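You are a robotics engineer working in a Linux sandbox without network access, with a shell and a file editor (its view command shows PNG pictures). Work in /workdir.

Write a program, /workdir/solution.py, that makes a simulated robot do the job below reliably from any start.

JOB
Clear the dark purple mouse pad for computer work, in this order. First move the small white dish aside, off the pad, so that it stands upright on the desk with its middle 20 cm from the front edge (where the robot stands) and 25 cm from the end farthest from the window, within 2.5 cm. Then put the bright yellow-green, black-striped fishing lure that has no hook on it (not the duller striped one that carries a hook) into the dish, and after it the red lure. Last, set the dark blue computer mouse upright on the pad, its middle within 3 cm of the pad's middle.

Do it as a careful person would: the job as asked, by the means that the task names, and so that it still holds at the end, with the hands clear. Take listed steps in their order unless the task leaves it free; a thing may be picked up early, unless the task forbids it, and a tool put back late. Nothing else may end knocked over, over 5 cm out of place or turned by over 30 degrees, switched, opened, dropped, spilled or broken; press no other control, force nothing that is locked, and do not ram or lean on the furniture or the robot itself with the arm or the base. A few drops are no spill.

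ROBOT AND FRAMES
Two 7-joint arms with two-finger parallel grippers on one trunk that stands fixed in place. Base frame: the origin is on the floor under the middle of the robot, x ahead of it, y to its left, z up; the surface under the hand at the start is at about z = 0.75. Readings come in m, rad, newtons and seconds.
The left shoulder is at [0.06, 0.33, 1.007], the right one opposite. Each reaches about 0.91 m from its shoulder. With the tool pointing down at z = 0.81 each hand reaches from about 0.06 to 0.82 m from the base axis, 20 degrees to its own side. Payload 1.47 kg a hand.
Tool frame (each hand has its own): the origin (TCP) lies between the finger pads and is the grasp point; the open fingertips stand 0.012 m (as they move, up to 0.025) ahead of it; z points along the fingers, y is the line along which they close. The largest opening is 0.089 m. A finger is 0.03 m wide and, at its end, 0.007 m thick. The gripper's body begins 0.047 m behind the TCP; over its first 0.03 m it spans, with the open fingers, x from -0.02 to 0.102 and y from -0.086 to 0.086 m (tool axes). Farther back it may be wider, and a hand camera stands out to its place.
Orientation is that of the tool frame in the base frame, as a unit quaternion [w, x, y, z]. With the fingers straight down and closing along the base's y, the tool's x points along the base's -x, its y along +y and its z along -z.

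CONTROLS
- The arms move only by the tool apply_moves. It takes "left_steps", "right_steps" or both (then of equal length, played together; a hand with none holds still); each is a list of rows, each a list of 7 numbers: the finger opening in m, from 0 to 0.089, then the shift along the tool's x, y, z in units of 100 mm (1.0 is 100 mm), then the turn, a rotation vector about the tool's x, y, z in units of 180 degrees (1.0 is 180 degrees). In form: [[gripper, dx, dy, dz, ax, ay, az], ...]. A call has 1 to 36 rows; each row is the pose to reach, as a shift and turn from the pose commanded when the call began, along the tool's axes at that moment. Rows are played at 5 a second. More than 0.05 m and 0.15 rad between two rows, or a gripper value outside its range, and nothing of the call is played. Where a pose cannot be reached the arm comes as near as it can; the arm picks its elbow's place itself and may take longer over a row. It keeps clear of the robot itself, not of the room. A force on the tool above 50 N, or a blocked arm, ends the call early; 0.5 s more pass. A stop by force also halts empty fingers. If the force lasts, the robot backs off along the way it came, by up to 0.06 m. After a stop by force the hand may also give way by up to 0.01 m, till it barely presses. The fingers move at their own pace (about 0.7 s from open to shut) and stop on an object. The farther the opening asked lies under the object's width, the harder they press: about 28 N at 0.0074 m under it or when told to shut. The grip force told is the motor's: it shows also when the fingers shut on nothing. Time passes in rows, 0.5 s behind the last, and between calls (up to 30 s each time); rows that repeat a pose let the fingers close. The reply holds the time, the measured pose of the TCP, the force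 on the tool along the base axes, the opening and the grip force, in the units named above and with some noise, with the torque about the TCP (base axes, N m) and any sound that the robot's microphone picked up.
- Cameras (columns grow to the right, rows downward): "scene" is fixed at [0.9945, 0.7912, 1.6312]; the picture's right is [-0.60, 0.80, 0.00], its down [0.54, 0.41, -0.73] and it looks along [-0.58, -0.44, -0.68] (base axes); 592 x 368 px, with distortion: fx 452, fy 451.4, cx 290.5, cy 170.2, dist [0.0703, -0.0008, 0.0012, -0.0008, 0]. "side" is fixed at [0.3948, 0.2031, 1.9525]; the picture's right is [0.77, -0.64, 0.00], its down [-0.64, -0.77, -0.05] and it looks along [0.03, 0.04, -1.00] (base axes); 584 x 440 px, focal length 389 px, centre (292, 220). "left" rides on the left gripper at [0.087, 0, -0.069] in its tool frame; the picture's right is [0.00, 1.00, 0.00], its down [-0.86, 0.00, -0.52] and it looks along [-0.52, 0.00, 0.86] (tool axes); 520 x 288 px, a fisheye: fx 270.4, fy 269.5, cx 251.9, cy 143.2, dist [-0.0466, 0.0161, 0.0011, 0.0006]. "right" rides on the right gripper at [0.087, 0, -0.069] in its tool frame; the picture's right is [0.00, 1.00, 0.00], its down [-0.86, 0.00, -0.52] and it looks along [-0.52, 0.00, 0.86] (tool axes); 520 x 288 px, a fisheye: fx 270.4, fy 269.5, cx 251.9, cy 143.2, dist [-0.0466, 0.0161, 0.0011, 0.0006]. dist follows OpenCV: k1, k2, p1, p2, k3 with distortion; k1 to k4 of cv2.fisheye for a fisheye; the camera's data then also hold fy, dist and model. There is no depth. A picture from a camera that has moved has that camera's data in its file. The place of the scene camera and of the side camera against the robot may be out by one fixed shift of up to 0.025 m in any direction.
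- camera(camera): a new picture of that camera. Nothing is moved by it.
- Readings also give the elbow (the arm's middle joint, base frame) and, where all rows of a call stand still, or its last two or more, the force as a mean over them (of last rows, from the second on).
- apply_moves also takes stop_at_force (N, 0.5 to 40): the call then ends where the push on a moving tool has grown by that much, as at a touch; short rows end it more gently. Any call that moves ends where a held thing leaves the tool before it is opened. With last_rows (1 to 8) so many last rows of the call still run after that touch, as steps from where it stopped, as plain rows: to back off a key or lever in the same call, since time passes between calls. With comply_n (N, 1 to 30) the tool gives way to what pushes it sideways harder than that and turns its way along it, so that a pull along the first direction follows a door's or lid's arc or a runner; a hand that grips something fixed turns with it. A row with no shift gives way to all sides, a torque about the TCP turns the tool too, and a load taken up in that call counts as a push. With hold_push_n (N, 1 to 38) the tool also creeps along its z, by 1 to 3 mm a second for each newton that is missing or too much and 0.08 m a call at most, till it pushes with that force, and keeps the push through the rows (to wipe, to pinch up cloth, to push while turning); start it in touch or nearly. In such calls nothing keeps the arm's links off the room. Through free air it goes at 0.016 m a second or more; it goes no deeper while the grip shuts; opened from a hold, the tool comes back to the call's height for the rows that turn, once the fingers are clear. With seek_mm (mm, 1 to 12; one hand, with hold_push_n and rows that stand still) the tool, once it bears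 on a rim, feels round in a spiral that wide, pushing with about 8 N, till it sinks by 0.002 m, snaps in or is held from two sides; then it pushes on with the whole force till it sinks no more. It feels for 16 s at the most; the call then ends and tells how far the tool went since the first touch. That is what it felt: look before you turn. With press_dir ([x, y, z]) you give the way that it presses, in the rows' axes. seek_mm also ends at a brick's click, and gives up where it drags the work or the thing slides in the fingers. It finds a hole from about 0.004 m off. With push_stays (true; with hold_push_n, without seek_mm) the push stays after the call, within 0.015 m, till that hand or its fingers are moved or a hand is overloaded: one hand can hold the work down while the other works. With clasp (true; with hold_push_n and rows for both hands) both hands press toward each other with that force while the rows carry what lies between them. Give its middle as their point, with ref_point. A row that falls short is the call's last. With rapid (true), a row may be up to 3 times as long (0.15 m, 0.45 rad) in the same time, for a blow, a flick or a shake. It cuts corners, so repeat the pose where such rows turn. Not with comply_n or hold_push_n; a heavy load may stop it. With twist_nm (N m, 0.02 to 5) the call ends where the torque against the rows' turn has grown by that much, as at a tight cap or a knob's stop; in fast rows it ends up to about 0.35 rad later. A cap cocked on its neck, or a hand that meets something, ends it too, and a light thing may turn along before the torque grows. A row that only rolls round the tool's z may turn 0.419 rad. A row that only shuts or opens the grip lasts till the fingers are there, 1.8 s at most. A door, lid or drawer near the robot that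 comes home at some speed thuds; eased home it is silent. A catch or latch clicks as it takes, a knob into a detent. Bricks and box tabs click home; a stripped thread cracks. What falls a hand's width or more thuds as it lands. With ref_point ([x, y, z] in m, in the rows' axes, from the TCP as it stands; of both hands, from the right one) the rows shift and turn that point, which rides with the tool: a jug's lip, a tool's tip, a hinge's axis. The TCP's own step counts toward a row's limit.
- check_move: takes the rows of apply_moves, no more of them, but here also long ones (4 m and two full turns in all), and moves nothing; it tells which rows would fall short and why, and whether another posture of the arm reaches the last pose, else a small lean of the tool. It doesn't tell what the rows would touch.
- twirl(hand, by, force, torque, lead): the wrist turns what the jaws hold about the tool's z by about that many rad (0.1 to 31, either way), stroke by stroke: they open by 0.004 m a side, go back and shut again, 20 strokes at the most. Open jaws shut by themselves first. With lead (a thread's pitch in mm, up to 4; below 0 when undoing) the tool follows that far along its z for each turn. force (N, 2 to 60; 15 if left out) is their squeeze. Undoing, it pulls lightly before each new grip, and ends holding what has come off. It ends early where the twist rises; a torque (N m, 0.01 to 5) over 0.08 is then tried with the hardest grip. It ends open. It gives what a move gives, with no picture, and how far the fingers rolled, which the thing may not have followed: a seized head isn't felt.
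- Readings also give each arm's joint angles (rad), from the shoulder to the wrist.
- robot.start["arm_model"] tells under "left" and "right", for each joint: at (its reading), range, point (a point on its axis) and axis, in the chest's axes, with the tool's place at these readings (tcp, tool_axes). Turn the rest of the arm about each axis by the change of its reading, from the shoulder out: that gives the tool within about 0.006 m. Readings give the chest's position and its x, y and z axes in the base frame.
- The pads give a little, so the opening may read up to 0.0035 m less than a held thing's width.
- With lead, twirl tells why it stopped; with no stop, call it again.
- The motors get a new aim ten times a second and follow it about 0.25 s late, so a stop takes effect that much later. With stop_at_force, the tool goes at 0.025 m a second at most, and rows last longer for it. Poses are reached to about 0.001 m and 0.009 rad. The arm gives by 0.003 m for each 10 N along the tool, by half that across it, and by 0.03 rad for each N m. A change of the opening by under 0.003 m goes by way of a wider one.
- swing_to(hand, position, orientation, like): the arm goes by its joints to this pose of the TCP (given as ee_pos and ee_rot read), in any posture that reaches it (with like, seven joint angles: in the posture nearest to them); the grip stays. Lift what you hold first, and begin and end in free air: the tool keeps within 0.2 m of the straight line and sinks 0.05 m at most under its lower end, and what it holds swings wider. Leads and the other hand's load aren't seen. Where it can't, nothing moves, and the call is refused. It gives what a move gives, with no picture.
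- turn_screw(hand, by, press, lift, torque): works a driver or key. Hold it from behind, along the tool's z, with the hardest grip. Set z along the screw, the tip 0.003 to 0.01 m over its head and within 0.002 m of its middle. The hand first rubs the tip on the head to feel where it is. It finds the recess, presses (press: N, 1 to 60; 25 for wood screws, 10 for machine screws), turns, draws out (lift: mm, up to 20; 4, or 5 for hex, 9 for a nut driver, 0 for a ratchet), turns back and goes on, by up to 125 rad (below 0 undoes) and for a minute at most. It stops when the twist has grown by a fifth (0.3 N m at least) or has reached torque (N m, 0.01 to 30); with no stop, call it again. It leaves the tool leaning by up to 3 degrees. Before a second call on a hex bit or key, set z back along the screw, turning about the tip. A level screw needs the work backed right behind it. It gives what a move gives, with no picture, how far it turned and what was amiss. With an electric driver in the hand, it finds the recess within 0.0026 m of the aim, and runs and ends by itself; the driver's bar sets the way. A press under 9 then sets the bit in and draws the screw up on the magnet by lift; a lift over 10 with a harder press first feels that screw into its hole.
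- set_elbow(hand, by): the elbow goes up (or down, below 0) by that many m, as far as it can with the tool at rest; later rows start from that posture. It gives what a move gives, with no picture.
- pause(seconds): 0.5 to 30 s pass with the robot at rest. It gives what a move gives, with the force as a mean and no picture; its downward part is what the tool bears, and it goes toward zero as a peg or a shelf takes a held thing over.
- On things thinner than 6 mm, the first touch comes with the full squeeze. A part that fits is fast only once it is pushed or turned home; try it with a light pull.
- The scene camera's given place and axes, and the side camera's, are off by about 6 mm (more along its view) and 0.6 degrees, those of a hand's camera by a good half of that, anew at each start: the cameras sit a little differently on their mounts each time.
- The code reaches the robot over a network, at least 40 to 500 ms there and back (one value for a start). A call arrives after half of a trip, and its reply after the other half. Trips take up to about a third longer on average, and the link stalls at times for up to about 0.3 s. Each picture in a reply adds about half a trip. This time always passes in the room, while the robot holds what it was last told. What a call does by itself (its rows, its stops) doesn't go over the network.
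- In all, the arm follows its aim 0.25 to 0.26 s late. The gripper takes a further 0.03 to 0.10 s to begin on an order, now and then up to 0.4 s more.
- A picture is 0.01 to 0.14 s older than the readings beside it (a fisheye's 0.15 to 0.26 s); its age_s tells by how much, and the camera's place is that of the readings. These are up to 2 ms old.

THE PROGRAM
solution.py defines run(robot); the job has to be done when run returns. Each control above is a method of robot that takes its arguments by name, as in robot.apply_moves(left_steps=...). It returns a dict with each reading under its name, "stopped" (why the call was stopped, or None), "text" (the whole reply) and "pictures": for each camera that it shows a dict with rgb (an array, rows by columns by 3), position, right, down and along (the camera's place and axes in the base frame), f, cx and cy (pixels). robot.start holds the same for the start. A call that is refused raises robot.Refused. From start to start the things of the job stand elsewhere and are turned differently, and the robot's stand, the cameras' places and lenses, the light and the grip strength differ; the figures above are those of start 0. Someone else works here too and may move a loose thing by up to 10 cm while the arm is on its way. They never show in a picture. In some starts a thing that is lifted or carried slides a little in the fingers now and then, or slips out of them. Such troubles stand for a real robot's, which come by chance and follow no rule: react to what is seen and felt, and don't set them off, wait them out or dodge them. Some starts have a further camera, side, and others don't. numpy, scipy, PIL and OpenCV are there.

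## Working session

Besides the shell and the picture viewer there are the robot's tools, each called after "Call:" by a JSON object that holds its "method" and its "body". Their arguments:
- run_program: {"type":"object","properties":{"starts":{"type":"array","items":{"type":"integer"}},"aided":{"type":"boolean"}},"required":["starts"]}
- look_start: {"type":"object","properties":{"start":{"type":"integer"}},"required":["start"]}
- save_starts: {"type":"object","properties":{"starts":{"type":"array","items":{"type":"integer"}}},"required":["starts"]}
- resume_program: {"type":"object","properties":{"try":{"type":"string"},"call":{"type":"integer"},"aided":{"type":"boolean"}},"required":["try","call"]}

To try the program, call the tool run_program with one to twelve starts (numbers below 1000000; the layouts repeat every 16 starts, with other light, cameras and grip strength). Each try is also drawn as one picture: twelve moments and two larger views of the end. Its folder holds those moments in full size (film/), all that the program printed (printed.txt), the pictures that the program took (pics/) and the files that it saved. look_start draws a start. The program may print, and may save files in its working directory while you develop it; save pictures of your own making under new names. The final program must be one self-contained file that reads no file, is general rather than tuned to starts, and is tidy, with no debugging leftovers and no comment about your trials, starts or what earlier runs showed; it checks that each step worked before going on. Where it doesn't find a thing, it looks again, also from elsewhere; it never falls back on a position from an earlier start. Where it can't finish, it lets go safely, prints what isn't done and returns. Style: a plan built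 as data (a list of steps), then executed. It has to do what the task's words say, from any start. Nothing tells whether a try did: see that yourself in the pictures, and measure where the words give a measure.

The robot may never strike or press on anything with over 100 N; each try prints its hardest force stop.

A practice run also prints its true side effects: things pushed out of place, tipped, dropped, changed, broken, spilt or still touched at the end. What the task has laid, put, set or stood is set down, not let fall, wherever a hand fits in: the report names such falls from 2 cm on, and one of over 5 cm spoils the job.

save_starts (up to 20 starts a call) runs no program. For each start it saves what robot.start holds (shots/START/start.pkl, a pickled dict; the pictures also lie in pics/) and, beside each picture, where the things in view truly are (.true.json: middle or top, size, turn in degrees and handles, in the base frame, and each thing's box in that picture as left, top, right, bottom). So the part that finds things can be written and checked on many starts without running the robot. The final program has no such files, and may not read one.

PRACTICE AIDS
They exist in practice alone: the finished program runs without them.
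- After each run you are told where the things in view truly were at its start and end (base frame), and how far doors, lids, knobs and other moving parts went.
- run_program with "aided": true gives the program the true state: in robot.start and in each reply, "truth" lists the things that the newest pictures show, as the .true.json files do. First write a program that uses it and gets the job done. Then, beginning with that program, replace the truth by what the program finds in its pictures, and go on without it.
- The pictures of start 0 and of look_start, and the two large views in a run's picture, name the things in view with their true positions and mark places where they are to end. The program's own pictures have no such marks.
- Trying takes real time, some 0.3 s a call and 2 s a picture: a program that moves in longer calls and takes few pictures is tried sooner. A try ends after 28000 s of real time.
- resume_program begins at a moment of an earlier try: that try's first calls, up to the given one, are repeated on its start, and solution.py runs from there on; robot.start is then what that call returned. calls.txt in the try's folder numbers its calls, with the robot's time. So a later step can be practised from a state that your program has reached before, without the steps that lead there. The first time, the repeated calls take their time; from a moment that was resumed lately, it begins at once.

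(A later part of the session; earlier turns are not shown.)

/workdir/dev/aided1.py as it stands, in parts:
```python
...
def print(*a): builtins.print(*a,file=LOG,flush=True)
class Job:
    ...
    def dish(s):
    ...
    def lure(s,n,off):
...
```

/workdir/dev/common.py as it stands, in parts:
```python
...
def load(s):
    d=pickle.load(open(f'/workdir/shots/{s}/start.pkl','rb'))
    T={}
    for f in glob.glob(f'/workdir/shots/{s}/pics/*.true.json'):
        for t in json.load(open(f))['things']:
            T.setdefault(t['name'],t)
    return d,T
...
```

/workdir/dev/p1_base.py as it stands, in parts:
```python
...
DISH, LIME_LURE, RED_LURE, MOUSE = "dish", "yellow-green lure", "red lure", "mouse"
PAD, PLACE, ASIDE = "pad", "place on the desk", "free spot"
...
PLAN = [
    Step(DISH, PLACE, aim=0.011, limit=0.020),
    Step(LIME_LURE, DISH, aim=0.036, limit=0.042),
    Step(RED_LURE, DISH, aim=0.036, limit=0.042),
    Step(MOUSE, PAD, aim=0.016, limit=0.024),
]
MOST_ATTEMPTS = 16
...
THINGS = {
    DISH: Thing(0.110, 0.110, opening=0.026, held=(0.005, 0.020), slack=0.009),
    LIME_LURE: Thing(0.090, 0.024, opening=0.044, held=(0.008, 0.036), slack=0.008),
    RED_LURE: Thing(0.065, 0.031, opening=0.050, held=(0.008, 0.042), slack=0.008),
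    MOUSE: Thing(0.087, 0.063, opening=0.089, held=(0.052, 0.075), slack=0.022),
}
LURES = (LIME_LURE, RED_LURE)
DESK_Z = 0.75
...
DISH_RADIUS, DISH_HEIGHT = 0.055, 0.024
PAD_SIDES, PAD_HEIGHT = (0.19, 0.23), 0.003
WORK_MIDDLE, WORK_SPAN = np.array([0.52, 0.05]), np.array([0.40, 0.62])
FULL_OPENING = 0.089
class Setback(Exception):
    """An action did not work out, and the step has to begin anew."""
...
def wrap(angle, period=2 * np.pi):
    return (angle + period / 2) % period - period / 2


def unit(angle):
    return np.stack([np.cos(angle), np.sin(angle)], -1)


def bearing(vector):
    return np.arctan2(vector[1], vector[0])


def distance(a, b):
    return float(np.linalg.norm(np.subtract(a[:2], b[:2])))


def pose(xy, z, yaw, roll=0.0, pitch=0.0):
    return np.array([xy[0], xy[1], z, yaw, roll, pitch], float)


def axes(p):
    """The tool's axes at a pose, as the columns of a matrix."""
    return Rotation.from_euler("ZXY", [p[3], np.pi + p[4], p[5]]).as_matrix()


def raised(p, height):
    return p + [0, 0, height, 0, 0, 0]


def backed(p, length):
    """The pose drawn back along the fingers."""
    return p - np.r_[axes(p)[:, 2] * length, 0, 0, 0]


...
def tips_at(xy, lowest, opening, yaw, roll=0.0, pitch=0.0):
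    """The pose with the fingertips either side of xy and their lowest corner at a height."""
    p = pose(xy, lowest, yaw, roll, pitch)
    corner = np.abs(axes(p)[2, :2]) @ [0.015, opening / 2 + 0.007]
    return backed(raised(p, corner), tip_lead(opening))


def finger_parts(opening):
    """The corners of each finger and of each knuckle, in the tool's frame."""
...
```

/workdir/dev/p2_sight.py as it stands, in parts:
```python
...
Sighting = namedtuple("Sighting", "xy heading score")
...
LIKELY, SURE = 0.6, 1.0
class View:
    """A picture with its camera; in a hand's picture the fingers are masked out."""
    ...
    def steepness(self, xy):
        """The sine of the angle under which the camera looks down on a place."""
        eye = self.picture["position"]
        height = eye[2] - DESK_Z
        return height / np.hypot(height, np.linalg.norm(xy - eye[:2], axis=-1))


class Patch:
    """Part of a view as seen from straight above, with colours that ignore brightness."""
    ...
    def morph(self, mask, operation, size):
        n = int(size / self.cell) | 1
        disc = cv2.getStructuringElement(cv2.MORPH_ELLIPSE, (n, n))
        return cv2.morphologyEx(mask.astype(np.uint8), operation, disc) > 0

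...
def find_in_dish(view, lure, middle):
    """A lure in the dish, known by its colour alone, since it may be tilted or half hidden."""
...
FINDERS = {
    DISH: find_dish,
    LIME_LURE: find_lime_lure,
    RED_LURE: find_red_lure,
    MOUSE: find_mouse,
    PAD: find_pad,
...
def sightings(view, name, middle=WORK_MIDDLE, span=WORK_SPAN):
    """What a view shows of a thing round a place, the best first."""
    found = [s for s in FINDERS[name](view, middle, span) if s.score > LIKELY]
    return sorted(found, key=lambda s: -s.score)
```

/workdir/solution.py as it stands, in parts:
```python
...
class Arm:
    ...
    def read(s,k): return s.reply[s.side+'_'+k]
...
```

```bash
cd /workdir && cat > dev/p3_arm.py <<'E'


# ---------------------------------------------------------------- moving

SHOULDER = np.array([0.06, 0.33, 1.007])
CAMERA_PLACE, CAMERA_AIM = np.array([0.087, 0, -0.069]), np.array([-0.517, 0, 0.856])
REST_JOINTS = [-0.26, -0.43, 0.0, 2.22, 0.0, 1.35, -0.26]
TRAVEL_Z = DESK_Z + 0.12


class Arm:
    """One arm; `at` is the pose it was last told, from which the next rows are reckoned."""

    def __init__(self, robot, side):
        self.robot, self.side, self.reply = robot, side, robot.start
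        mirror = np.array([1, 1 if side == "left" else -1, 1])
        self.shoulder = SHOULDER * mirror
        self.rest = pose([0.40, 0.42] * mirror[:2], 1.05, 0.0)
        self.opening = FULL_OPENING
        self.at = self.measured()

    @property
    def width(self):
        return self.reply[self.side + "_grip_width"]

    @property
    def resting(self):
        return self.at is self.rest

    def measured(self):
        w, x, y, z = self.reply[self.side + "_ee_rot"]
        yaw, roll, pitch = Rotation.from_quat([x, y, z, w]).as_euler("ZXY")
        if abs(pitch) > np.pi / 2:
            yaw, roll, pitch = yaw + np.pi, np.pi - roll, wrap(pitch + np.pi)
        return self.unwound(np.r_[self.reply[self.side + "_ee_pos"], yaw, wrap(roll - np.pi), pitch])

    def azimuth(self, xy):
        return bearing(xy[:2] - self.shoulder[:2])

    def unwound(self, p):
        """The same pose, its yaw counted so that the last joint turns within its range."""
        return pose(p, p[2], self.azimuth(p) + wrap(p[3] - self.azimuth(p)), p[4], p[5])

    def strain(self, p):
        """How awkward a pose is: the wrist near to or far from the shoulder, or much twisted."""
        along = axes(p)[:, 2]
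        inward = -np.r_[unit(self.azimuth(p)), 0]
        inward -= along * (inward @ along)
        wrist = p[:3] - 0.247 * along + 0.076 * inward / np.linalg.norm(inward)
        reach = np.linalg.norm(wrist - self.shoulder)
        twist = abs(wrap(p[3] - self.azimuth(p)))
        excess = np.maximum(0, [(0.24 - reach) / 0.06, (reach - 0.59) / 0.03, (twist - 2.0) / 0.3])
        return excess @ excess + 0.2 * twist ** 2 + (0 if 0.145 < reach < 0.635 else HOPELESS)

    def viewpoint(self, xy, height):
        """An easy pose from which the camera looks nearly straight down on a place."""
        def aimed(pitch):
            p = pose(xy, DESK_Z, self.azimuth(xy), 0.0, pitch)
            ray = axes(p) @ CAMERA_AIM
            return p + np.r_[ray * height / ray[2] - axes(p) @ CAMERA_PLACE, 0, 0, 0]
        return min(map(aimed, np.arange(0, 1, 0.1)), key=lambda p: self.strain(p) + 3 * (p[5] - 0.45) ** 2)

    def divide(self, path, step, turn):
        poses = []
        for a, b in zip([self.at, *path], path):
            count = max(np.linalg.norm((b - a)[:3]) / step, np.abs(b - a)[3:].sum() / turn)
            poses += list(np.linspace(a, b, int(count) + 2)[1:])
        return poses

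    def rows(self, poses):
        inverse = axes(self.at).T
        return {self.side + "_steps": [
            np.r_[self.opening, inverse @ (p - self.at)[:3] * 10,
                  Rotation.from_matrix(inverse @ axes(p)).as_rotvec() / np.pi].tolist() for p in poses]}

    def reaches(self, path):
        rows = self.rows(self.divide(path, 0.1, 0.5))
        try:
            return "short" not in self.robot.check_move(**rows)["text"]
        except self.robot.Refused:
            return False

    def move(self, *path, step=0.04, turn=0.13, touch=None, rest=1):
        """Follow a path, stopping at a push of `touch` newtons; tells whether the hand arrived."""
        poses = self.divide(path, step, turn) + [path[-1]] * rest
        guard = {"stop_at_force": touch} if touch else {}
        for first in range(0, len(poses), 36):
            part = poses[first:first + 36]
            self.reply = self.robot.apply_moves(**self.rows(part), **guard)
            stopped, now = self.reply["stopped"], self.measured()
            told = np.array(self.divide(part, 0.0005, 0.005) if stopped else part[-1:])
            miss = np.linalg.norm(wrap(told - now) * [1, 1, 1, 0.1, 0.1, 0.1], axis=1)
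            if stopped and "as much as was asked" not in stopped:
                self.at = now
                raise Setback(stopped)
            self.at = told[miss.argmin()] if miss.min() < 0.005 else now
            if stopped or self.at is now:
                return False
        return True

    def way_to(self, p):
        """A path to a pose that crosses the desk above everything on it."""
        return [raised(q, TRAVEL_Z - q[2]) for q in (self.at, p) if q[2] < TRAVEL_Z] + [p]

    def grip(self, opening):
        self.opening = opening
        self.move(self.at, rest=3)
        return self.width

    def look(self):
        picture = self.robot.camera(camera=self.side)["pictures"][self.side]
        return View(picture, self.measured(), self.width)

    def retire(self):
        """Take the empty hand up and aside, into the arm's easiest posture."""
        if self.resting:
            return
        if self.at[2] < TRAVEL_Z + 0.05:
            self.move(raised(self.at, TRAVEL_Z + 0.05 - self.at[2]))
        x, y, z, w = Rotation.from_matrix(axes(self.rest)).as_quat().tolist()
        self.reply = self.robot.swing_to(hand=self.side, position=self.rest[:3].tolist(),
                                         orientation=[w, x, y, z], like=REST_JOINTS)
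        self.at = self.measured() if self.reply["stopped"] else self.rest
E
cat > dev/p4_plan.py <<'E'


# ---------------------------------------------------------------- choosing grasps and ways

Transfer = namedtuple("Transfer", "arm grasp via release")
HEADINGS = np.linspace(-np.pi, np.pi, 24, endpoint=False)
HOVER, LIFT = 0.05, 0.04
HOPELESS = 30.0


class DeskMap:
    """Which parts of the desk are bare, kept up to date from the hands' pictures."""
    CELL = 0.004

    def __init__(self):
        self.xy, self.bare = None, False

    def update(self, view):
        patch = Patch(view, WORK_MIDDLE, WORK_SPAN, DESK_Z + 0.01, self.CELL)
        bare = patch.wood | patch.morph(patch.purple, cv2.MORPH_OPEN, 0.03)
        fresh = patch.seen & (view.steepness(patch.xy) > 0.7)
        self.xy = patch.xy
        self.bare = np.where(fresh, patch.morph(bare, cv2.MORPH_CLOSE, 0.012), self.bare)

    def footprint(self, name, seen, margin=0.0):
        thing, offsets = THINGS[name], self.xy - seen.xy
        along = np.maximum(0, np.abs(offsets @ unit(seen.heading)) - (thing.length - thing.width) / 2)
        return np.hypot(along, offsets @ unit(seen.heading + np.pi / 2)) < thing.width / 2 + margin

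    def room(self, known, ignored):
        """A function that gives the distance of places from all but the ignored things."""
        bare = self.bare.copy()
        for name in ignored:
            bare |= self.footprint(name, known[name], 0.3 * THINGS[name].width + 0.006)
        for name in known.keys() & THINGS.keys() - set(ignored):
            bare &= ~self.footprint(name, known[name])
        gaps = (ndimage.distance_transform_edt(bare) - ndimage.distance_transform_edt(~bare)) * self.CELL
        return lambda xy: ndimage.map_coordinates(
            gaps.T, (xy - self.xy[0, 0]).T / self.CELL, order=1, mode="nearest")


def hand_points(opening):
    """Points on the outside of the hand, in the tool's frame."""
    body = list(product((-0.035, 0.10), (-0.05, 0.0, 0.05), (-0.06, -0.10)))
    return np.vstack([*finger_parts(opening), body])


def load_points(name, seen, grasp):
    """Points round a thing's underside, in the frame of the tool that grasps it."""
    thing, ring = THINGS[name], unit(HEADINGS[::2]) / 2
    frame = np.array([thing.length * unit(seen.heading), thing.width * unit(seen.heading + np.pi / 2)])
    return (np.c_[seen.xy + ring @ frame, np.full(len(ring), DESK_Z)] - grasp[:3]) @ axes(grasp)


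def crowding(room, p, points):
    """How near the low ones of some points of the tool come to other things at a pose."""
    points = p[:3] + points @ axes(p).T
    nearness = 1 - room(points[points[:, 2] < DESK_Z + LIFT + 0.008, :2]) / 0.02
    return np.sum(np.maximum(0, nearness) ** 2) / 2


def grasps(name, seen, surface):
    """The ways to take hold of a thing, each with a price for its leans and offsets."""
    opening = THINGS[name].opening
    if name == DISH:
        # The fingers lie along the dish's sloping wall, so that it stays level when pinched.
        for heading, side in product(HEADINGS, (-1, 1)):
            yield 0.0, pose(seen.xy - 0.0635 * unit(heading), surface + 0.0315,
                            heading - side * np.pi / 2, side * np.radians(50))
    elif name == MOUSE:
        for flip, pitch in product((0, np.pi), np.arange(0, 0.8, 0.15)):
            yield 2 * pitch ** 2, tips_at(seen.xy, surface + 0.006, THINGS[name].width,
                                          seen.heading + flip, 0.0, pitch)
    else:
        leans = product((0, -0.17, 0.17), (0, -0.2, 0.2, 0.4))
        for (roll, pitch), flip, shift in product(leans, (0, np.pi), (0, -0.012, 0.012)):
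            price = 8 * abs(roll) + 3 * abs(pitch) + 100 * abs(shift)
            yield price, tips_at(seen.xy + shift * unit(seen.heading), surface, opening,
                                 seen.heading + flip, roll, pitch)


def spots_in_dish(dish, neighbour):
    """Where a lure may be laid in the dish: off its middle, and alongside the other lure."""
    if neighbour is None:
        return [Sighting(dish.xy + 0.010 * unit(h + np.pi / 2), h, SURE) for h in HEADINGS]
    across = unit(neighbour.heading + np.pi / 2)
    offset = (neighbour.xy - dish.xy) @ across
    xy = dish.xy - across * np.copysign(np.clip(0.031 - abs(offset), 0.010, 0.024), offset)
    return [Sighting(xy, neighbour.heading + flip, SURE) for flip in (0, np.pi)]


def following(p, old, new):
    """A hand's pose once the thing that it holds has gone from one sighting to another."""
    turn, lever = new.heading - old.heading, p[:2] - old.xy
    xy = new.xy + np.linalg.norm(lever) * unit(bearing(lever) + turn)
    return pose(xy, p[2], p[3] + turn, p[4], p[5])


def best_via(arm, room, start, end, points):
    """The pose to pass on a carry, so that the way is short, easy and over bare desk."""
    across = np.r_[unit(bearing(end - start) + np.pi / 2), 0, 0, 0, 0]

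    def cost(via):
        way = np.r_[np.linspace(start, via, 10), np.linspace(via, end, 10)]
        bother = np.mean([arm.strain(p) + crowding(room, p, points) for p in way])
        return (distance(start, via) + distance(via, end)) * (5 + bother)
    detours = product((0.25, 0.5, 0.75), np.linspace(-0.18, 0.18, 13))
    return min((start + share * (end - start) + out * across for share, out in detours), key=cost)
E
cat > dev/p5_job.py <<'E'


# ---------------------------------------------------------------- the job

LOOKOUTS = {"left": 0.28, "right": -0.18}
LOOKOUT_SHIFTS = [(0.0, 0.0), (0.05, 0.10), (-0.04, -0.08)]
LOOK_SPAN = 0.19
BED_IN_DISH = 0.016


class Job:
    """Carries out steps with two arms, from what their cameras show."""

    def __init__(self, robot):
        self.robot = robot
        self.arms = [Arm(robot, side) for side in LOOKOUTS]
        self.desk = DeskMap()
        self.known = {}
        self.passed = set()
        self.misses = []

    # Finding things.

    def engage(self, arm):
        """Give one arm the desk; the other keeps out of its way."""
        for other in self.arms:
            if other is not arm:
                other.retire()

    def look_from(self, arm, p):
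        self.engage(arm)
        arm.opening = FULL_OPENING
        arm.move(*arm.way_to(p), rest=2)
        view = arm.look()
        self.desk.update(view)
        return view

    def look_at(self, name, xy):
        if name == PLACE:
            return self.look_from(self.arms[1], pose(xy + [0.02, -0.08], 1.08, 0.0, 0.0, 0.05))
        views = [(arm, arm.viewpoint(xy, 0.30 if name == PAD else 0.24)) for arm in self.arms]
        return self.look_from(*min(views, key=lambda v: v[0].strain(v[1]) + 0.7 * v[0].resting))

    def survey(self, shift):
        """Pictures of the near and the far half of the desk, taken with each hand."""
        self.engage(None)
        return [self.look_from(arm, pose(np.add((x, LOOKOUTS[arm.side]), shift), 1.08, 0.0, 0.0, pitch))
                for arm in self.arms for x, pitch in ((0.42, 0.05), (0.52, 0.70))]

    def candidates(self, name, views):
        return sorted((s for view in views for s in sightings(view, name)), key=lambda s: -s.score)

    def guesses(self, name):
        """Places to look for a thing: where it last was, then what other cameras suggest."""
        if name in self.known:
            yield self.known[name].xy
        for shift in LOOKOUT_SHIFTS[1:]:
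            views = self.survey(shift)
            self.engage(None)
            views += [View(self.robot.camera(camera=camera)["pictures"][camera])
                      for camera in ("scene", "side") if camera in self.robot.start["pictures"]]
            offered = []
            for seen in self.candidates(name, views):
                if len(offered) < 3 and all(distance(seen.xy, xy) > 0.06 for xy in offered):
                    offered.append(seen.xy)
                    yield seen.xy

    def spot(self, view, name, xy):
        """Note where a view shows a thing, if it does so beyond doubt."""
        area = () if name == PLACE else (xy, LOOK_SPAN)
        found = sightings(view, name, *area)
        if name in LURES:
            found = [*find_in_dish(view, name, self.known[DISH].xy), *found]
        if not found or found[0].score < SURE:
            return False
        self.known[name] = found[0]
        return True

    def locate(self, name):
        """Find a thing from close above; returns the view that shows it."""
        for xy in self.guesses(name):
            for _ in range(3):
                view = self.look_at(name, xy)
                if not self.spot(view, name, xy):
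                    break
                if distance(self.known[name].xy, xy) < 0.04:
                    return view
                xy = self.known[name].xy
        raise LookupError(f"the {name} was not found")

    def is_near(self, name, other, reach):
        return {name, other} <= self.known.keys() and distance(self.known[name].xy, self.known[other].xy) < reach

    def is_done(self, step):
        """Look whether a step's thing is at its goal."""
        view = self.locate(step.goal)
        if not self.spot(view, step.thing, self.known[step.goal].xy) and self.is_near(*step[:2], 0.1):
            self.locate(step.thing)
        done = self.is_near(step.thing, step.goal, step.limit if step in self.passed else step.aim)
        self.passed = self.passed | {step} if done else self.passed - {step}
        return done

    # Planning a transfer.

    def surface(self, xy):
        on_pad = PAD in self.known and distance(xy, self.known[PAD].xy) < PAD_SIDES[0] / 2
        return DESK_Z + PAD_HEIGHT * on_pad

    def spots(self, name, goal, room):
        """The places and headings with which a thing may be set down at a goal."""
        if goal == DISH:
            others = [self.known[lure] for lure in LURES if lure != name and self.is_near(lure, DISH, DISH_RADIUS)]
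            return spots_in_dish(self.known[DISH], others[0] if others else None)
        if goal == ASIDE:
            places = self.known[PLACE].xy + np.mgrid[-0.05:0.16:0.02, 0.17:0.34:0.02].reshape(2, -1).T
            xy = places[room(places).argmax()]
        else:
            xy = self.known[goal].xy
        return [Sighting(xy, heading, SURE) for heading in HEADINGS]

    def plan(self, name, goal):
        """The easiest transfer of a thing to a goal that an arm can make, or None."""
        seen, hand = self.known[name], hand_points(THINGS[name].opening)
        room = self.desk.room(self.known, [name])
        way_room = self.desk.room(self.known, [name, DISH, *LURES]) if goal == DISH else room
        spots, floor = self.spots(name, goal, room), self.surface(seen.xy)
        rise = self.surface(spots[0].xy) - floor + BED_IN_DISH * (goal == DISH)
        options = []
        for arm in self.arms:
            holds = []
            for price, grasp in grasps(name, seen, floor):
                price += 2 * sum(np.abs(wrap(grasp - miss)).max() < 0.02 for miss in self.misses)
                holds.append((price + arm.strain(grasp) + crowding(room, grasp, hand), arm.unwound(grasp)))
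            for (price, grasp), spot in product(sorted(holds, key=lambda h: h[0])[:16], spots):
                release = arm.unwound(raised(following(grasp, seen, spot), rise))
                price += arm.strain(release) + crowding(way_room, release, hand)
                options.append((price + 0.2 * abs(release[3] - grasp[3]) + 0.3 * arm.resting, arm, grasp, release))
        for price, arm, grasp, release in sorted(options, key=lambda o: o[0])[:12]:
            if price > HOPELESS:
                break
            start, end = raised(grasp, LIFT), raised(release, LIFT - max(0, rise))
            via = best_via(arm, way_room, start, end, np.vstack([hand, load_points(name, seen, grasp)]))
            self.engage(arm)
            if arm.reaches([*arm.way_to(backed(grasp, HOVER)), grasp, start, via, end, release]):
                return Transfer(arm, grasp, via, release)
        return None

    # Handling things.

    def take(self, name, arm, grasp):
        """Come down on a thing, make sure that it is still there, and shut the jaws on it."""
        thing, seen = THINGS[name], self.known[name]
        hover = backed(grasp, HOVER)
        arm.opening = thing.opening
        if not (arm.move(*arm.way_to(raised(hover, 0.04))) and arm.move(hover, step=0.01, touch=6, rest=2)):
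            raise Setback(f"the hand did not get over the {name}")
        if self.spot(arm.look(), name, seen.xy):
            now = self.known[name]
            now = now._replace(heading=seen.heading + wrap(now.heading - seen.heading, np.pi))
            if distance(now.xy, seen.xy) > 0.02 or abs(now.heading - seen.heading) > 0.5:
                raise Setback(f"the {name} has been moved")
            if name in LURES:
                grasp = following(grasp, seen, now)
        elif not any(distance(grasp, miss) < 0.02 for miss in self.misses):
            raise Setback(f"the {name} is no longer in sight")
        depth = 0.004 if name in LURES else 0.0
        arm.move(backed(grasp, 0.03), raised(grasp, -depth), step=0.004, touch=3.5)
        if np.linalg.norm((arm.at - grasp)[:3]) > 0.006:
            raise Setback(f"the fingers met something on their way to the {name}")
        if name in LURES:
            arm.move(raised(arm.at, 0.002))
        if not thing.held[0] < arm.grip(0.0) < thing.held[1]:
            arm.grip(thing.opening)
            raise Setback(f"the jaws did not close on the {name}")

    def carry(self, name, arm, *path, step):
        arrived = arm.move(*path, step=step, turn=0.08, rest=2)
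        if arm.width < THINGS[name].held[0]:
            raise Setback(f"the {name} has slipped out of the fingers")
        if not arrived:
            raise Setback(f"the arm fell short with the {name}")

    def set_down(self, name, arm, expected, lowest):
        """Lower the held thing till it rests, and let go; an early touch is felt for again."""
        bottom = raised(arm.at, lowest - 0.008 - arm.at[2])
        arm.move(bottom, step=0.003, touch=2.5 if name in LURES else 3.5)
        if arm.at[2] > expected + 0.008:
            arm.move(bottom, step=0.003, touch=4)
        arm.grip(min(arm.width + THINGS[name].slack, FULL_OPENING))

    def has_moved(self, view, goal):
        before = self.known[goal]
        return goal in (DISH, PAD) and self.spot(view, goal, before.xy) \
            and distance(self.known[goal].xy, before.xy) > 0.02

    def transfer(self, name, goal):
        """Take a thing to a goal, by way of a free spot if no arm can do it in one go."""
        self.locate(name)
        plan = self.plan(name, goal)
        if plan is None:
            goal, plan = ASIDE, self.plan(name, ASIDE)
        if plan is None:
            raise Setback(f"no hand can get at the {name}")
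        arm, grasp, via, release = plan
        seen = self.known[name]
        try:
            self.take(name, arm, grasp)
            start, end = raised(arm.at, LIFT), pose(release, via[2], *release[3:])
            self.carry(name, arm, start, step=0.012)
            self.carry(name, arm, via, end, step=0.025)
            if goal != ASIDE and self.has_moved(arm.look(), goal):
                self.carry(name, arm, via, start, step=0.025)
                raise Setback(f"the {goal} has been moved")
            self.set_down(name, arm, release[2], grasp[2] - PAD_HEIGHT)
        except Setback:
            self.misses.append(grasp)
            raise
        finally:
            self.let_go(name, arm, grasp, seen)

    def let_go(self, name, arm, grasp, seen):
        """Leave a thing resting where the hand now is, and draw the fingers back from it."""
        if arm.opening == 0 and arm.width > THINGS[name].held[0]:
            self.set_down(name, arm, grasp[2], grasp[2] - PAD_HEIGHT)
        if distance(arm.at, grasp) > 0.06:
            hands = [Sighting(p[:2], p[3], SURE) for p in (grasp, arm.at)]
            left_at = following(pose(seen.xy, DESK_Z, seen.heading), *hands)
            self.known[name] = Sighting(left_at[:2], left_at[3], LIKELY)
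        arm.move(backed(arm.at, HOVER), step=0.012)

    def carry_out(self, step):
        if step.goal == PLACE:
            for name in (MOUSE, *LURES):
                in_the_way = self.is_near(name, PLACE, DISH_RADIUS + THINGS[name].length / 2)
                if in_the_way and not self.is_near(name, DISH, DISH_RADIUS):
                    return self.transfer(name, ASIDE)
        return self.transfer(step.thing, step.goal)

    def execute(self, steps):
        """Work on the first step that is not done, until a look at each shows them all done."""
        views = self.survey(LOOKOUT_SHIFTS[0])
        for name in FINDERS:
            for seen in self.candidates(name, views)[:1]:
                self.known[name] = seen
        for attempts_left in range(MOST_ATTEMPTS, -1, -1):
            try:
                step = next((step for step in steps if not self.is_done(step)), None)
                if step is None or not attempts_left:
                    return
                self.carry_out(step)
            except Setback as setback:
                print(f"Trying anew: {setback}.")
                self.engage(None)


def run(robot):
    job = Job(robot)
    try:
        job.execute(PLAN)
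    except (LookupError, Setback, robot.Refused) as reason:
        print(f"Giving up: {reason}.")
    job.engage(None)
    for step in PLAN:
        print(f"{step.thing} -> {step.goal}: {'done' if step in job.passed else 'NOT DONE'}")
E
cat > dev/tail.py <<'E'


# ================================================================ dev logging
import pickle, traceback, time as _time
_LOG = open("log.txt", "w"); _DATA = []; _T = {}
def _log(*a): print(*a, file=_LOG, flush=True)
_TN = {DISH: "trinket dish", LIME_LURE: "lime lure", RED_LURE: "red lure", MOUSE: "computer mouse", PAD: "mouse pad"}
def _f(p): return "[" + " ".join("%.3f" % v for v in p) + "]"
def _truth(name):
    if name == PLACE:
        return np.array(_T["desk front"]["top"][:2]) + [0.065, -0.37] if "desk front" in _T else None
    return np.array(_T[_TN[name]]["centre"][:2]) if _TN[name] in _T else None
def _state(name):
    t = _T.get(_TN[name]); return "" if not t else "%s yaw %s tilt %s" % (_f(t["centre"]), t["yaw"], t["tilt"])
class _Spy:
    def __init__(s, robot): s.r = robot; s.start = robot.start; s.Refused = robot.Refused; s.note(robot.start); s.n = 0; s.clock = 0
    def note(s, r):
        _T.update({t["name"]: t for t in r.get("truth", [])}); s.clock = r.get("clock", 0); return r
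    def __getattr__(s, k):
        def call(**kw):
            r = s.note(getattr(s.r, k)(**kw)); s.n += 1
            if k == "check_move" and "short" in r["text"]: _log("   check:", r["text"][:150])
            if r.get("stopped") and "as much as was asked" not in r["stopped"]: _log("   STOP call", s.n, r["stopped"])
            return r
        return call
def _wrapm(cls, name, after):
    old = getattr(cls, name)
    def new(self, *a, **k):
        r = old(self, *a, **k); after(self, r, *a, **k); return r
    setattr(cls, name, new)
def _spot(self, r, view, name, xy):
    t = _truth(name)
    if _DATA: _DATA[-1]["asked"].append((name, xy, r))
    if r: s = self.known[name]; _log("  spot", name, _f(s.xy), "h %.0f sc %.2f" % (np.degrees(s.heading), s.score), "" if t is None else "err %.0f" % (1000 * distance(s.xy, t)))
    else: _log("  spot", name, "none", "pic", len(_DATA) - 1, "" if t is None else _f(t))
_wrapm(Job, "spot", _spot)
_wrapm(Arm, "look", lambda self, r: _DATA.append(dict(tag=str(self.robot.n), cam=self.side, pic=r.picture, known=dict(_T), asked=[], at=self.measured(), width=self.width)))
_wrapm(Job, "is_done", lambda self, r, step: _log("is_done", step.thing, r))
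_wrapm(Job, "plan", lambda self, r, name, goal: _log("PLAN call", self.robot.n, name, goal, r and (r.arm.side, _f(r.grasp), _f(r.via), _f(r.release), "strain %.1f %.1f" % (r.arm.strain(r.grasp), r.arm.strain(r.release)))))
_wrapm(Job, "take", lambda self, r, name, arm, g: _log("  took w %.4f dz %.4f" % (arm.width, arm.at[2] - g[2]), _state(name), np.round(arm.reply[arm.side + "_joint angles"], 1)))
_wrapm(Job, "carry", lambda self, r, name, arm, *p, **k: _log("  carried w %.4f" % arm.width, _state(name), np.round(arm.reply[arm.side + "_joint angles"], 1)))
_wrapm(Job, "set_down", lambda self, r, name, arm, e, l: _log("  set down dz %.4f" % (arm.at[2] - e), _state(name)))
_wrapm(Job, "let_go", lambda self, r, name, *a: _log("  let go", _state(name)))
_wrapm(Arm, "move", lambda self, r, *p, **k: r or k.get("touch") or _log("   SHORT", _f(p[-1]), _f(self.at)))
_run = run
def run(robot):
    spy = _Spy(robot); t0 = _time.process_time()
    try: _run(spy)
    except Exception: _log(traceback.format_exc()); raise
    finally:
        _log("calls", spy.n, "clock", spy.clock, "cpu %.0f" % (_time.process_time() - t0)); pickle.dump(_DATA, open("data2.pkl", "wb"))
E
cat > dev/build.sh <<'E'
#!/bin/sh
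cd /workdir
cat dev/p1_base.py dev/p2_sight.py dev/p3_arm.py dev/p4_plan.py dev/p5_job.py > solution.py
for f in "$@"; do cat dev/$f.py >> solution.py; done
python3 -c "import ast;ast.parse(open('solution.py').read())" && wc -l solution.py
E
chmod +x dev/build.sh; dev/build.sh tail
python3 - <<'E'
import numpy as np
src=open('/workdir/solution.py').read().split('# =====')[0]
exec(src)
class R: pass
r=R()
for p in [pose((.4,.2),1,0.3,0.87,0),pose((.4,.2),1,2,-0.87,0.2),pose((.4,.2),1,-1,0,0.7),pose((.4,.2),1,3.1,0,0)]:
    x,y,z,w=Rotation.from_matrix(axes(p)).as_quat()
    r.start={'left_ee_rot':[w,x,y,z],'left_ee_pos':p[:3]}
    print(p,Arm(r,'left').at)
E
```

```text
899 solution.py
[0.4  0.2  1.   0.3  0.87 0.  ] [0.4  0.2  1.   0.3  0.87 0.  ]
[ 0.4   0.2   1.    2.   -0.87  0.2 ] [ 0.4   0.2   1.    2.   -0.87  0.2 ]
[ 0.4  0.2  1.  -1.   0.   0.7] [ 0.4  0.2  1.  -1.   0.   0.7]
[0.4 0.2 1.  3.1 0.  0. ] [ 4.00000000e-01  2.00000000e-01  1.00000000e+00 -3.18318531e+00
 -4.44089210e-16  0.00000000e+00]
```

Call:
{"method": "run_program", "body": {"starts": [23], "aided": true}}

```text
start 23: the program ran to its end; ended at 251 s after 113 calls; force stops 0; side effects: none; picture: runs/011_start23/film.png
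truly, at the start (base frame, m): trinket dish middle [0.71, 0.105, 0.765], turned -90.0 degrees; desk front top [0.335, 0.27, 0.75], turned -90.0 degrees; lime lure middle [0.254, 0.266, 0.756], turned -40.0 degrees; red lure middle [0.502, -0.064, 0.756], turned -90.0 degrees; computer mouse middle [0.331, 0.07, 0.769], turned 17.0 degrees; mouse pad middle [0.71, 0.105, 0.751], turned -91.0 degrees; scroll wheel middle [0.324, 0.093, 0.771], turned to 0.0 degrees (shut 0.0, open 360.0); scale hook middle [0.531, 0.267, 0.757], turned to -0.1 degrees (shut -100.0, open 100.0); battery lid middle [0.6, 0.265, 0.778], turned to -0.0 degrees (shut 0.0, open 120.0); pliers middle [0.743, -0.252, 0.758], turned -82.0 degrees; scale unit button middle [0.648, 0.247, 0.78], slid to -0.0 (shut 0.0, open 0.002); scale zero button middle [0.648, 0.265, 0.78], slid to -0.0 (shut 0.0, open 0.002); scale power button middle [0.649, 0.282, 0.78], slid to -0.0 (shut 0.0, open 0.002); tackle box catch middle [0.802, -0.24, 0.779], turned to -0.0 degrees (shut 0.0, open 30.0); fish scale middle [0.655, 0.265, 0.764], turned -91.0 degrees; treble hook middle [0.608, 0.446, 0.757], turned 175.0 degrees
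truly, at the end (base frame, m): trinket dish middle [0.41, -0.096, 0.762], turned -105.0 degrees; desk front top [0.335, 0.27, 0.75], turned -90.0 degrees; lime lure middle [0.4, -0.089, 0.769], turned -124.0 degrees; red lure middle [0.425, -0.112, 0.765], turned -121.0 degrees; computer mouse middle [0.712, 0.103, 0.771], turned 47.0 degrees; mouse pad middle [0.71, 0.105, 0.751], turned -91.0 degrees; scale hook middle [0.531, 0.267, 0.757], turned to -0.1 degrees (shut -100.0, open 100.0); battery lid middle [0.6, 0.265, 0.778], turned to -0.0 degrees (shut 0.0, open 120.0); shad lure middle [0.634, 0.481, 0.757], turned -99.0 degrees; scale power button middle [0.649, 0.282, 0.78], slid to -0.0 (shut 0.0, open 0.002); scale zero button middle [0.648, 0.265, 0.78], slid to -0.0 (shut 0.0, open 0.002); scale unit button middle [0.648, 0.247, 0.78], slid to -0.0 (shut 0.0, open 0.002); small link pack middle [0.667, 0.415, 0.754], turned -77.0 degrees; fish scale middle [0.655, 0.265, 0.764], turned -91.0 degrees; link pack lid middle [0.703, 0.421, 0.76], turned to -0.0 degrees (shut 0.0, open 170.0); treble hook middle [0.73, 0.501, 0.758], turned -88.0 degrees
truly, parts that move: scroll wheel turns from 0 (shut) to 360 (open) degrees: 0 at the start, 0 to 0 on the way, -0 at the end; scale hook turns from -100 (shut) to 100 (open) degrees: -0.1 at the start, -0.1 to -0.1 on the way, -0.1 at the end; battery lid turns from 0 (shut) to 120 (open) degrees: -0 at the start, -0 to -0 on the way, -0 at the end; scale unit button slides from 0 (shut) to 2 (open) mm: -0 at the start, -0 to -0 on the way, -0 at the end; scale zero button slides from 0 (shut) to 2 (open) mm: -0 at the start, -0 to -0 on the way, -0 at the end; scale power button slides from 0 (shut) to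 2 (open) mm: -0 at the start, -0 to -0 on the way, -0 at the end; tackle box catch turns from 0 (shut) to 30 (open) degrees: -0 at the start, -0 to -0 on the way, -0 at the end; link pack lid turns from 0 (shut) to 170 (open) degrees: -0 at the start, -0 to -0 on the way, -0 at the end
Trying anew: the dish is no longer in sight.
dish -> place on the desk: done
yellow-green lure -> dish: done
red lure -> dish: done
mouse -> pad: done
```

```bash
cd /workdir && cat runs/011_start23/log.txt
```

```text
  spot place on the desk [0.403 -0.096] h 0 sc 1.28 err 5
  spot dish none pic 4 [0.710 0.105]
is_done dish False
  spot dish [0.710 0.106] h 0 sc 1.55 err 1
PLAN call 16 dish place on the desk ('right', '[0.694 0.044 0.784 -0.262 0.873 0.000]', '[0.638 -0.031 0.824 -0.196 0.873 0.000]', '[0.403 -0.159 0.781 -0.000 0.873 0.000]', 'strain 0.1 0.0')
  spot dish none pic 6 [0.710 0.105]
  let go [0.710 0.105 0.765] yaw -90.0 tilt 0
  spot place on the desk [0.403 -0.096] h 0 sc 1.28 err 5
  spot dish none pic 7 [0.710 0.105]
is_done dish False
  spot dish [0.710 0.106] h 0 sc 1.55 err 1
PLAN call 27 dish place on the desk ('right', '[0.647 0.106 0.784 1.571 -0.873 0.000]', '[0.571 0.059 0.824 1.505 -0.873 0.000]', '[0.342 -0.080 0.781 1.309 -0.873 0.000]', 'strain 0.2 0.1')
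  spot dish [0.713 0.103] h 0 sc 1.27 err 4
  took w 0.0133 dz 0.0000 [0.711 0.105 0.765] yaw -90.0 tilt 1 [ 0.6  0.9  0.1  1.5 -1.6  0.6  0.4]
  carried w 0.0133 [0.711 0.105 0.804] yaw -90.0 tilt 2 [ 0.6  0.8  0.1  1.5 -1.5  0.6  0.3]
  carried w 0.0133 [0.403 -0.095 0.796] yaw -105.0 tilt 11 [ 0.8  0.   0.3  2.7 -1.4  0.9  0.9]
  set down dz 0.0028 [0.403 -0.096 0.762] yaw -105.0 tilt 0
  let go [0.403 -0.096 0.762] yaw -105.0 tilt 0
  spot place on the desk [0.404 -0.098] h 0 sc 1.28 err 4
  spot dish [0.403 -0.098] h 0 sc 1.55 err 2
is_done dish True
  spot dish [0.404 -0.096] h 0 sc 1.55 err 1
  spot yellow-green lure none pic 12 [0.254 0.266]
is_done yellow-green lure False
  spot yellow-green lure [0.258 0.268] h 139 sc 1.53 err 4
PLAN call 45 yellow-green lure dish ('right', '[0.258 0.268 0.773 2.432 0.000 0.000]', '[0.410 0.121 0.813 1.740 0.000 0.000]', '[0.395 -0.091 0.789 1.047 0.000 0.000]', 'strain 0.3 0.0')
  spot yellow-green lure [0.257 0.269] h 139 sc 1.59 err 4
  took w 0.0233 dz 0.0022 [0.258 0.270 0.756] yaw -40.0 tilt 1 [ 1.   0.8  0.3  1.5 -0.3  0.9 -1. ]
  carried w 0.0233 [0.258 0.270 0.796] yaw -40.0 tilt 1 [ 1.   0.7  0.3  1.5 -0.3  1.  -1. ]
  carried w 0.0233 [0.396 -0.089 0.794] yaw -119.0 tilt 1 [ 0.6  0.1  0.   2.4  0.   0.6 -0.4]
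  spot dish [0.404 -0.094] h 0 sc 1.23 err 2
  set down dz 0.0037 [0.400 -0.090 0.768] yaw -122.0 tilt 51
  let go [0.400 -0.090 0.768] yaw -122.0 tilt 51
  spot place on the desk [0.404 -0.097] h 1 sc 1.28 err 5
  spot dish [0.403 -0.096] h 0 sc 1.55 err 1
is_done dish True
  spot dish [0.405 -0.095] h 0 sc 1.55 err 2
  spot yellow-green lure [0.403 -0.093] h 60 sc 1.00 err 4
is_done yellow-green lure True
  spot dish [0.404 -0.095] h 0 sc 1.55 err 1
  spot red lure [0.502 -0.060] h 90 sc 1.27 err 4
is_done red lure False
  spot red lure [0.505 -0.060] h 89 sc 1.32 err 5
PLAN call 66 red lure dish ('right', '[0.505 -0.060 0.773 1.557 0.000 0.000]', '[0.445 -0.095 0.813 1.169 0.000 0.000]', '[0.425 -0.107 0.789 1.040 0.000 0.000]', 'strain 0.2 0.0')
  spot red lure [0.505 -0.058] h 89 sc 1.32 err 7
  took w 0.0310 dz 0.0022 [0.506 -0.065 0.756] yaw -91.0 tilt 0 [ 0.5  0.5  0.   2.  -0.   0.7 -1. ]
  carried w 0.0310 [0.506 -0.064 0.796] yaw -91.0 tilt 0 [ 0.5  0.4  0.   2.  -0.   0.7 -1. ]
  carried w 0.0310 [0.421 -0.113 0.792] yaw -121.0 tilt 0 [ 0.6  0.1 -0.   2.4  0.   0.6 -0.5]
  spot dish [0.406 -0.094] h 0 sc 1.16 err 3
  set down dz 0.0061 [0.425 -0.112 0.765] yaw -121.0 tilt 6
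  let go [0.425 -0.112 0.765] yaw -121.0 tilt 6
  spot place on the desk [0.404 -0.096] h 1 sc 1.28 err 6
  spot dish [0.409 -0.097] h 0 sc 1.55 err 1
is_done dish True
  spot dish [0.411 -0.096] h 0 sc 1.55 err 1
  spot yellow-green lure [0.402 -0.091] h 58 sc 1.00 err 3
is_done yellow-green lure True
  spot dish [0.411 -0.096] h 0 sc 1.55 err 1
  spot red lure [0.430 -0.108] h 59 sc 1.00 err 6
is_done red lure True
  spot pad [0.711 0.105] h 90 sc 1.20 err 1
  spot mouse none pic 25 [0.331 0.070]
is_done mouse False
  spot mouse [0.332 0.073] h -75 sc 1.29 err 3
PLAN call 91 mouse pad ('left', '[0.331 0.076 0.778 -1.309 0.000 0.150]', '[0.614 0.099 0.818 -0.916 0.000 0.150]', '[0.709 0.107 0.781 -0.785 0.000 0.150]', 'strain 0.1 0.0')
  spot mouse [0.329 0.071] h 105 sc 1.34 err 2
  took w 0.0628 dz 0.0000 [0.332 0.071 0.769] yaw 17.0 tilt 2 [ 0.4  0.   0.3  2.7  0.2  0.3 -0.8]
  carried w 0.0628 [0.332 0.070 0.808] yaw 17.0 tilt 2 [ 0.4 -0.1  0.3  2.7  0.3  0.4 -0.8]
  carried w 0.0628 [0.712 0.105 0.809] yaw 47.0 tilt 1 [ 0.3  0.8  0.   1.3  0.   0.9 -0.5]
  spot pad none pic 28 [0.710 0.105]
  set down dz -0.0008 [0.712 0.103 0.771] yaw 47.0 tilt 3
  let go [0.712 0.103 0.771] yaw 47.0 tilt 3
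  spot place on the desk [0.404 -0.096] h 0 sc 1.28 err 5
  spot dish [0.409 -0.097] h 0 sc 1.55 err 1
is_done dish True
  spot dish [0.411 -0.096] h 0 sc 1.55 err 1
  spot yellow-green lure [0.403 -0.090] h 58 sc 1.00 err 3
is_done yellow-green lure True
  spot dish [0.411 -0.096] h 0 sc 1.55 err 1
  spot red lure [0.430 -0.108] h 59 sc 1.00 err 6
is_done red lure True
  spot pad [0.711 0.105] h -0 sc 1.20 err 1
  spot mouse [0.712 0.106] h 137 sc 1.32 err 3
is_done mouse True
calls 113 clock 250.5 cpu 9
```

View /workdir/runs/011_start23/film.png

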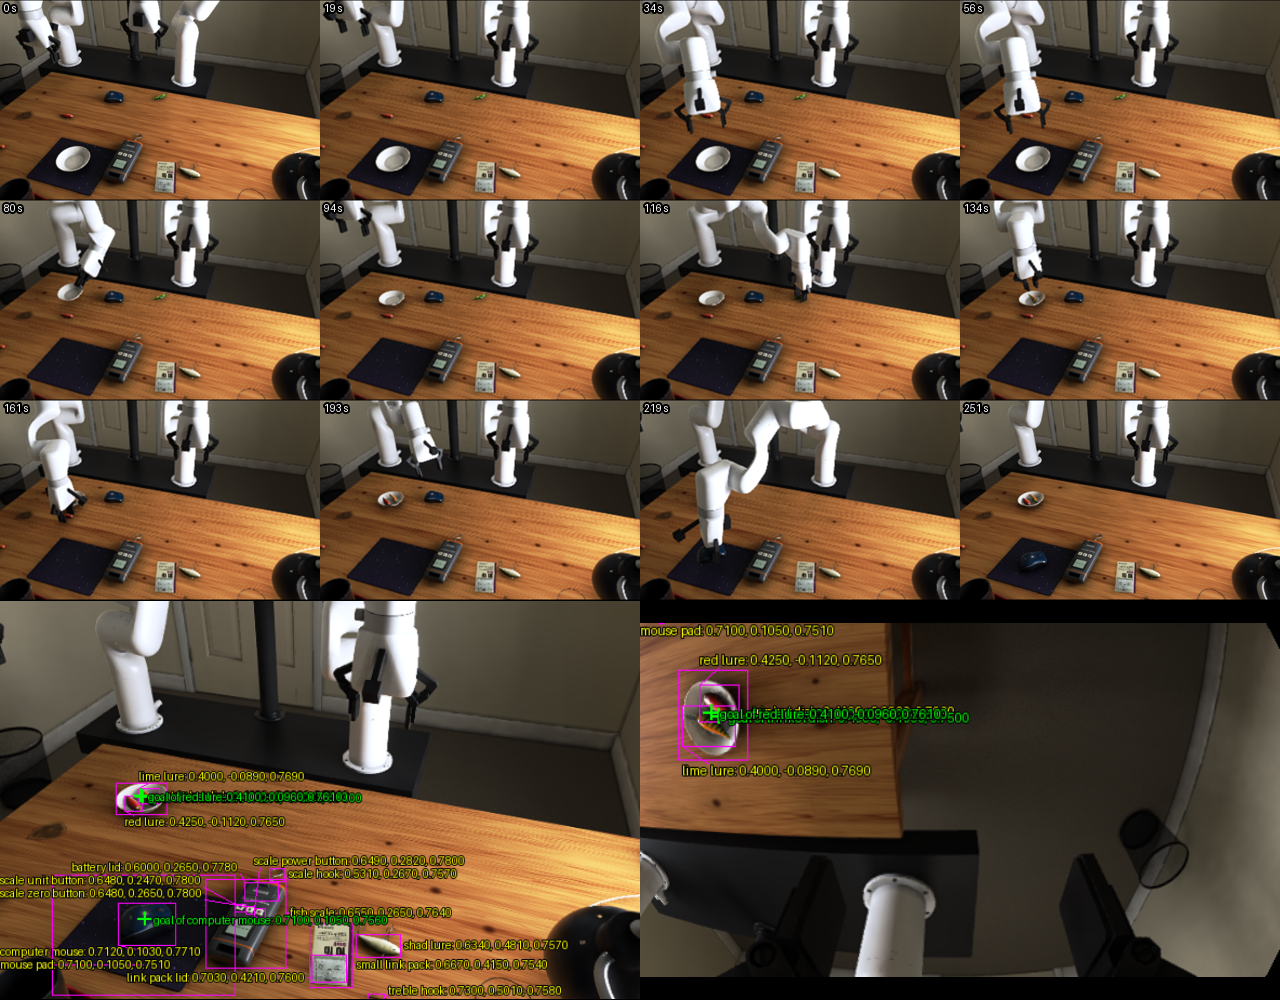

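```bash
cd /workdir && cat > dev/show2.py <<'E'
import sys,pickle,cv2,numpy as np,glob
ims=[]
for a in sys.argv[1:]:
    run,idx=a.split(':'); run=glob.glob(f'/workdir/runs/{run}')[0]; D=pickle.load(open(run+'/data2.pkl','rb'))
    for i in idx.split(','):
        d=D[int(i)]; im=d['pic']['rgb'][...,::-1].copy(); im=cv2.resize(im,(520,288))
        cv2.putText(im,f"{run[-8:]} {i} {d['cam']}",(4,14),0,0.5,(0,255,255),1); ims.append(im)
cols=min(3,len(ims))
while len(ims)%cols: ims.append(ims[0]*0)
cv2.imwrite('/workdir/dev/a.png',np.vstack([np.hstack(ims[i:i+cols]) for i in range(0,len(ims),cols)]))
E
python3 dev/show2.py '011*:6,9,28,15,23,29'
```

```text
(no output)
```

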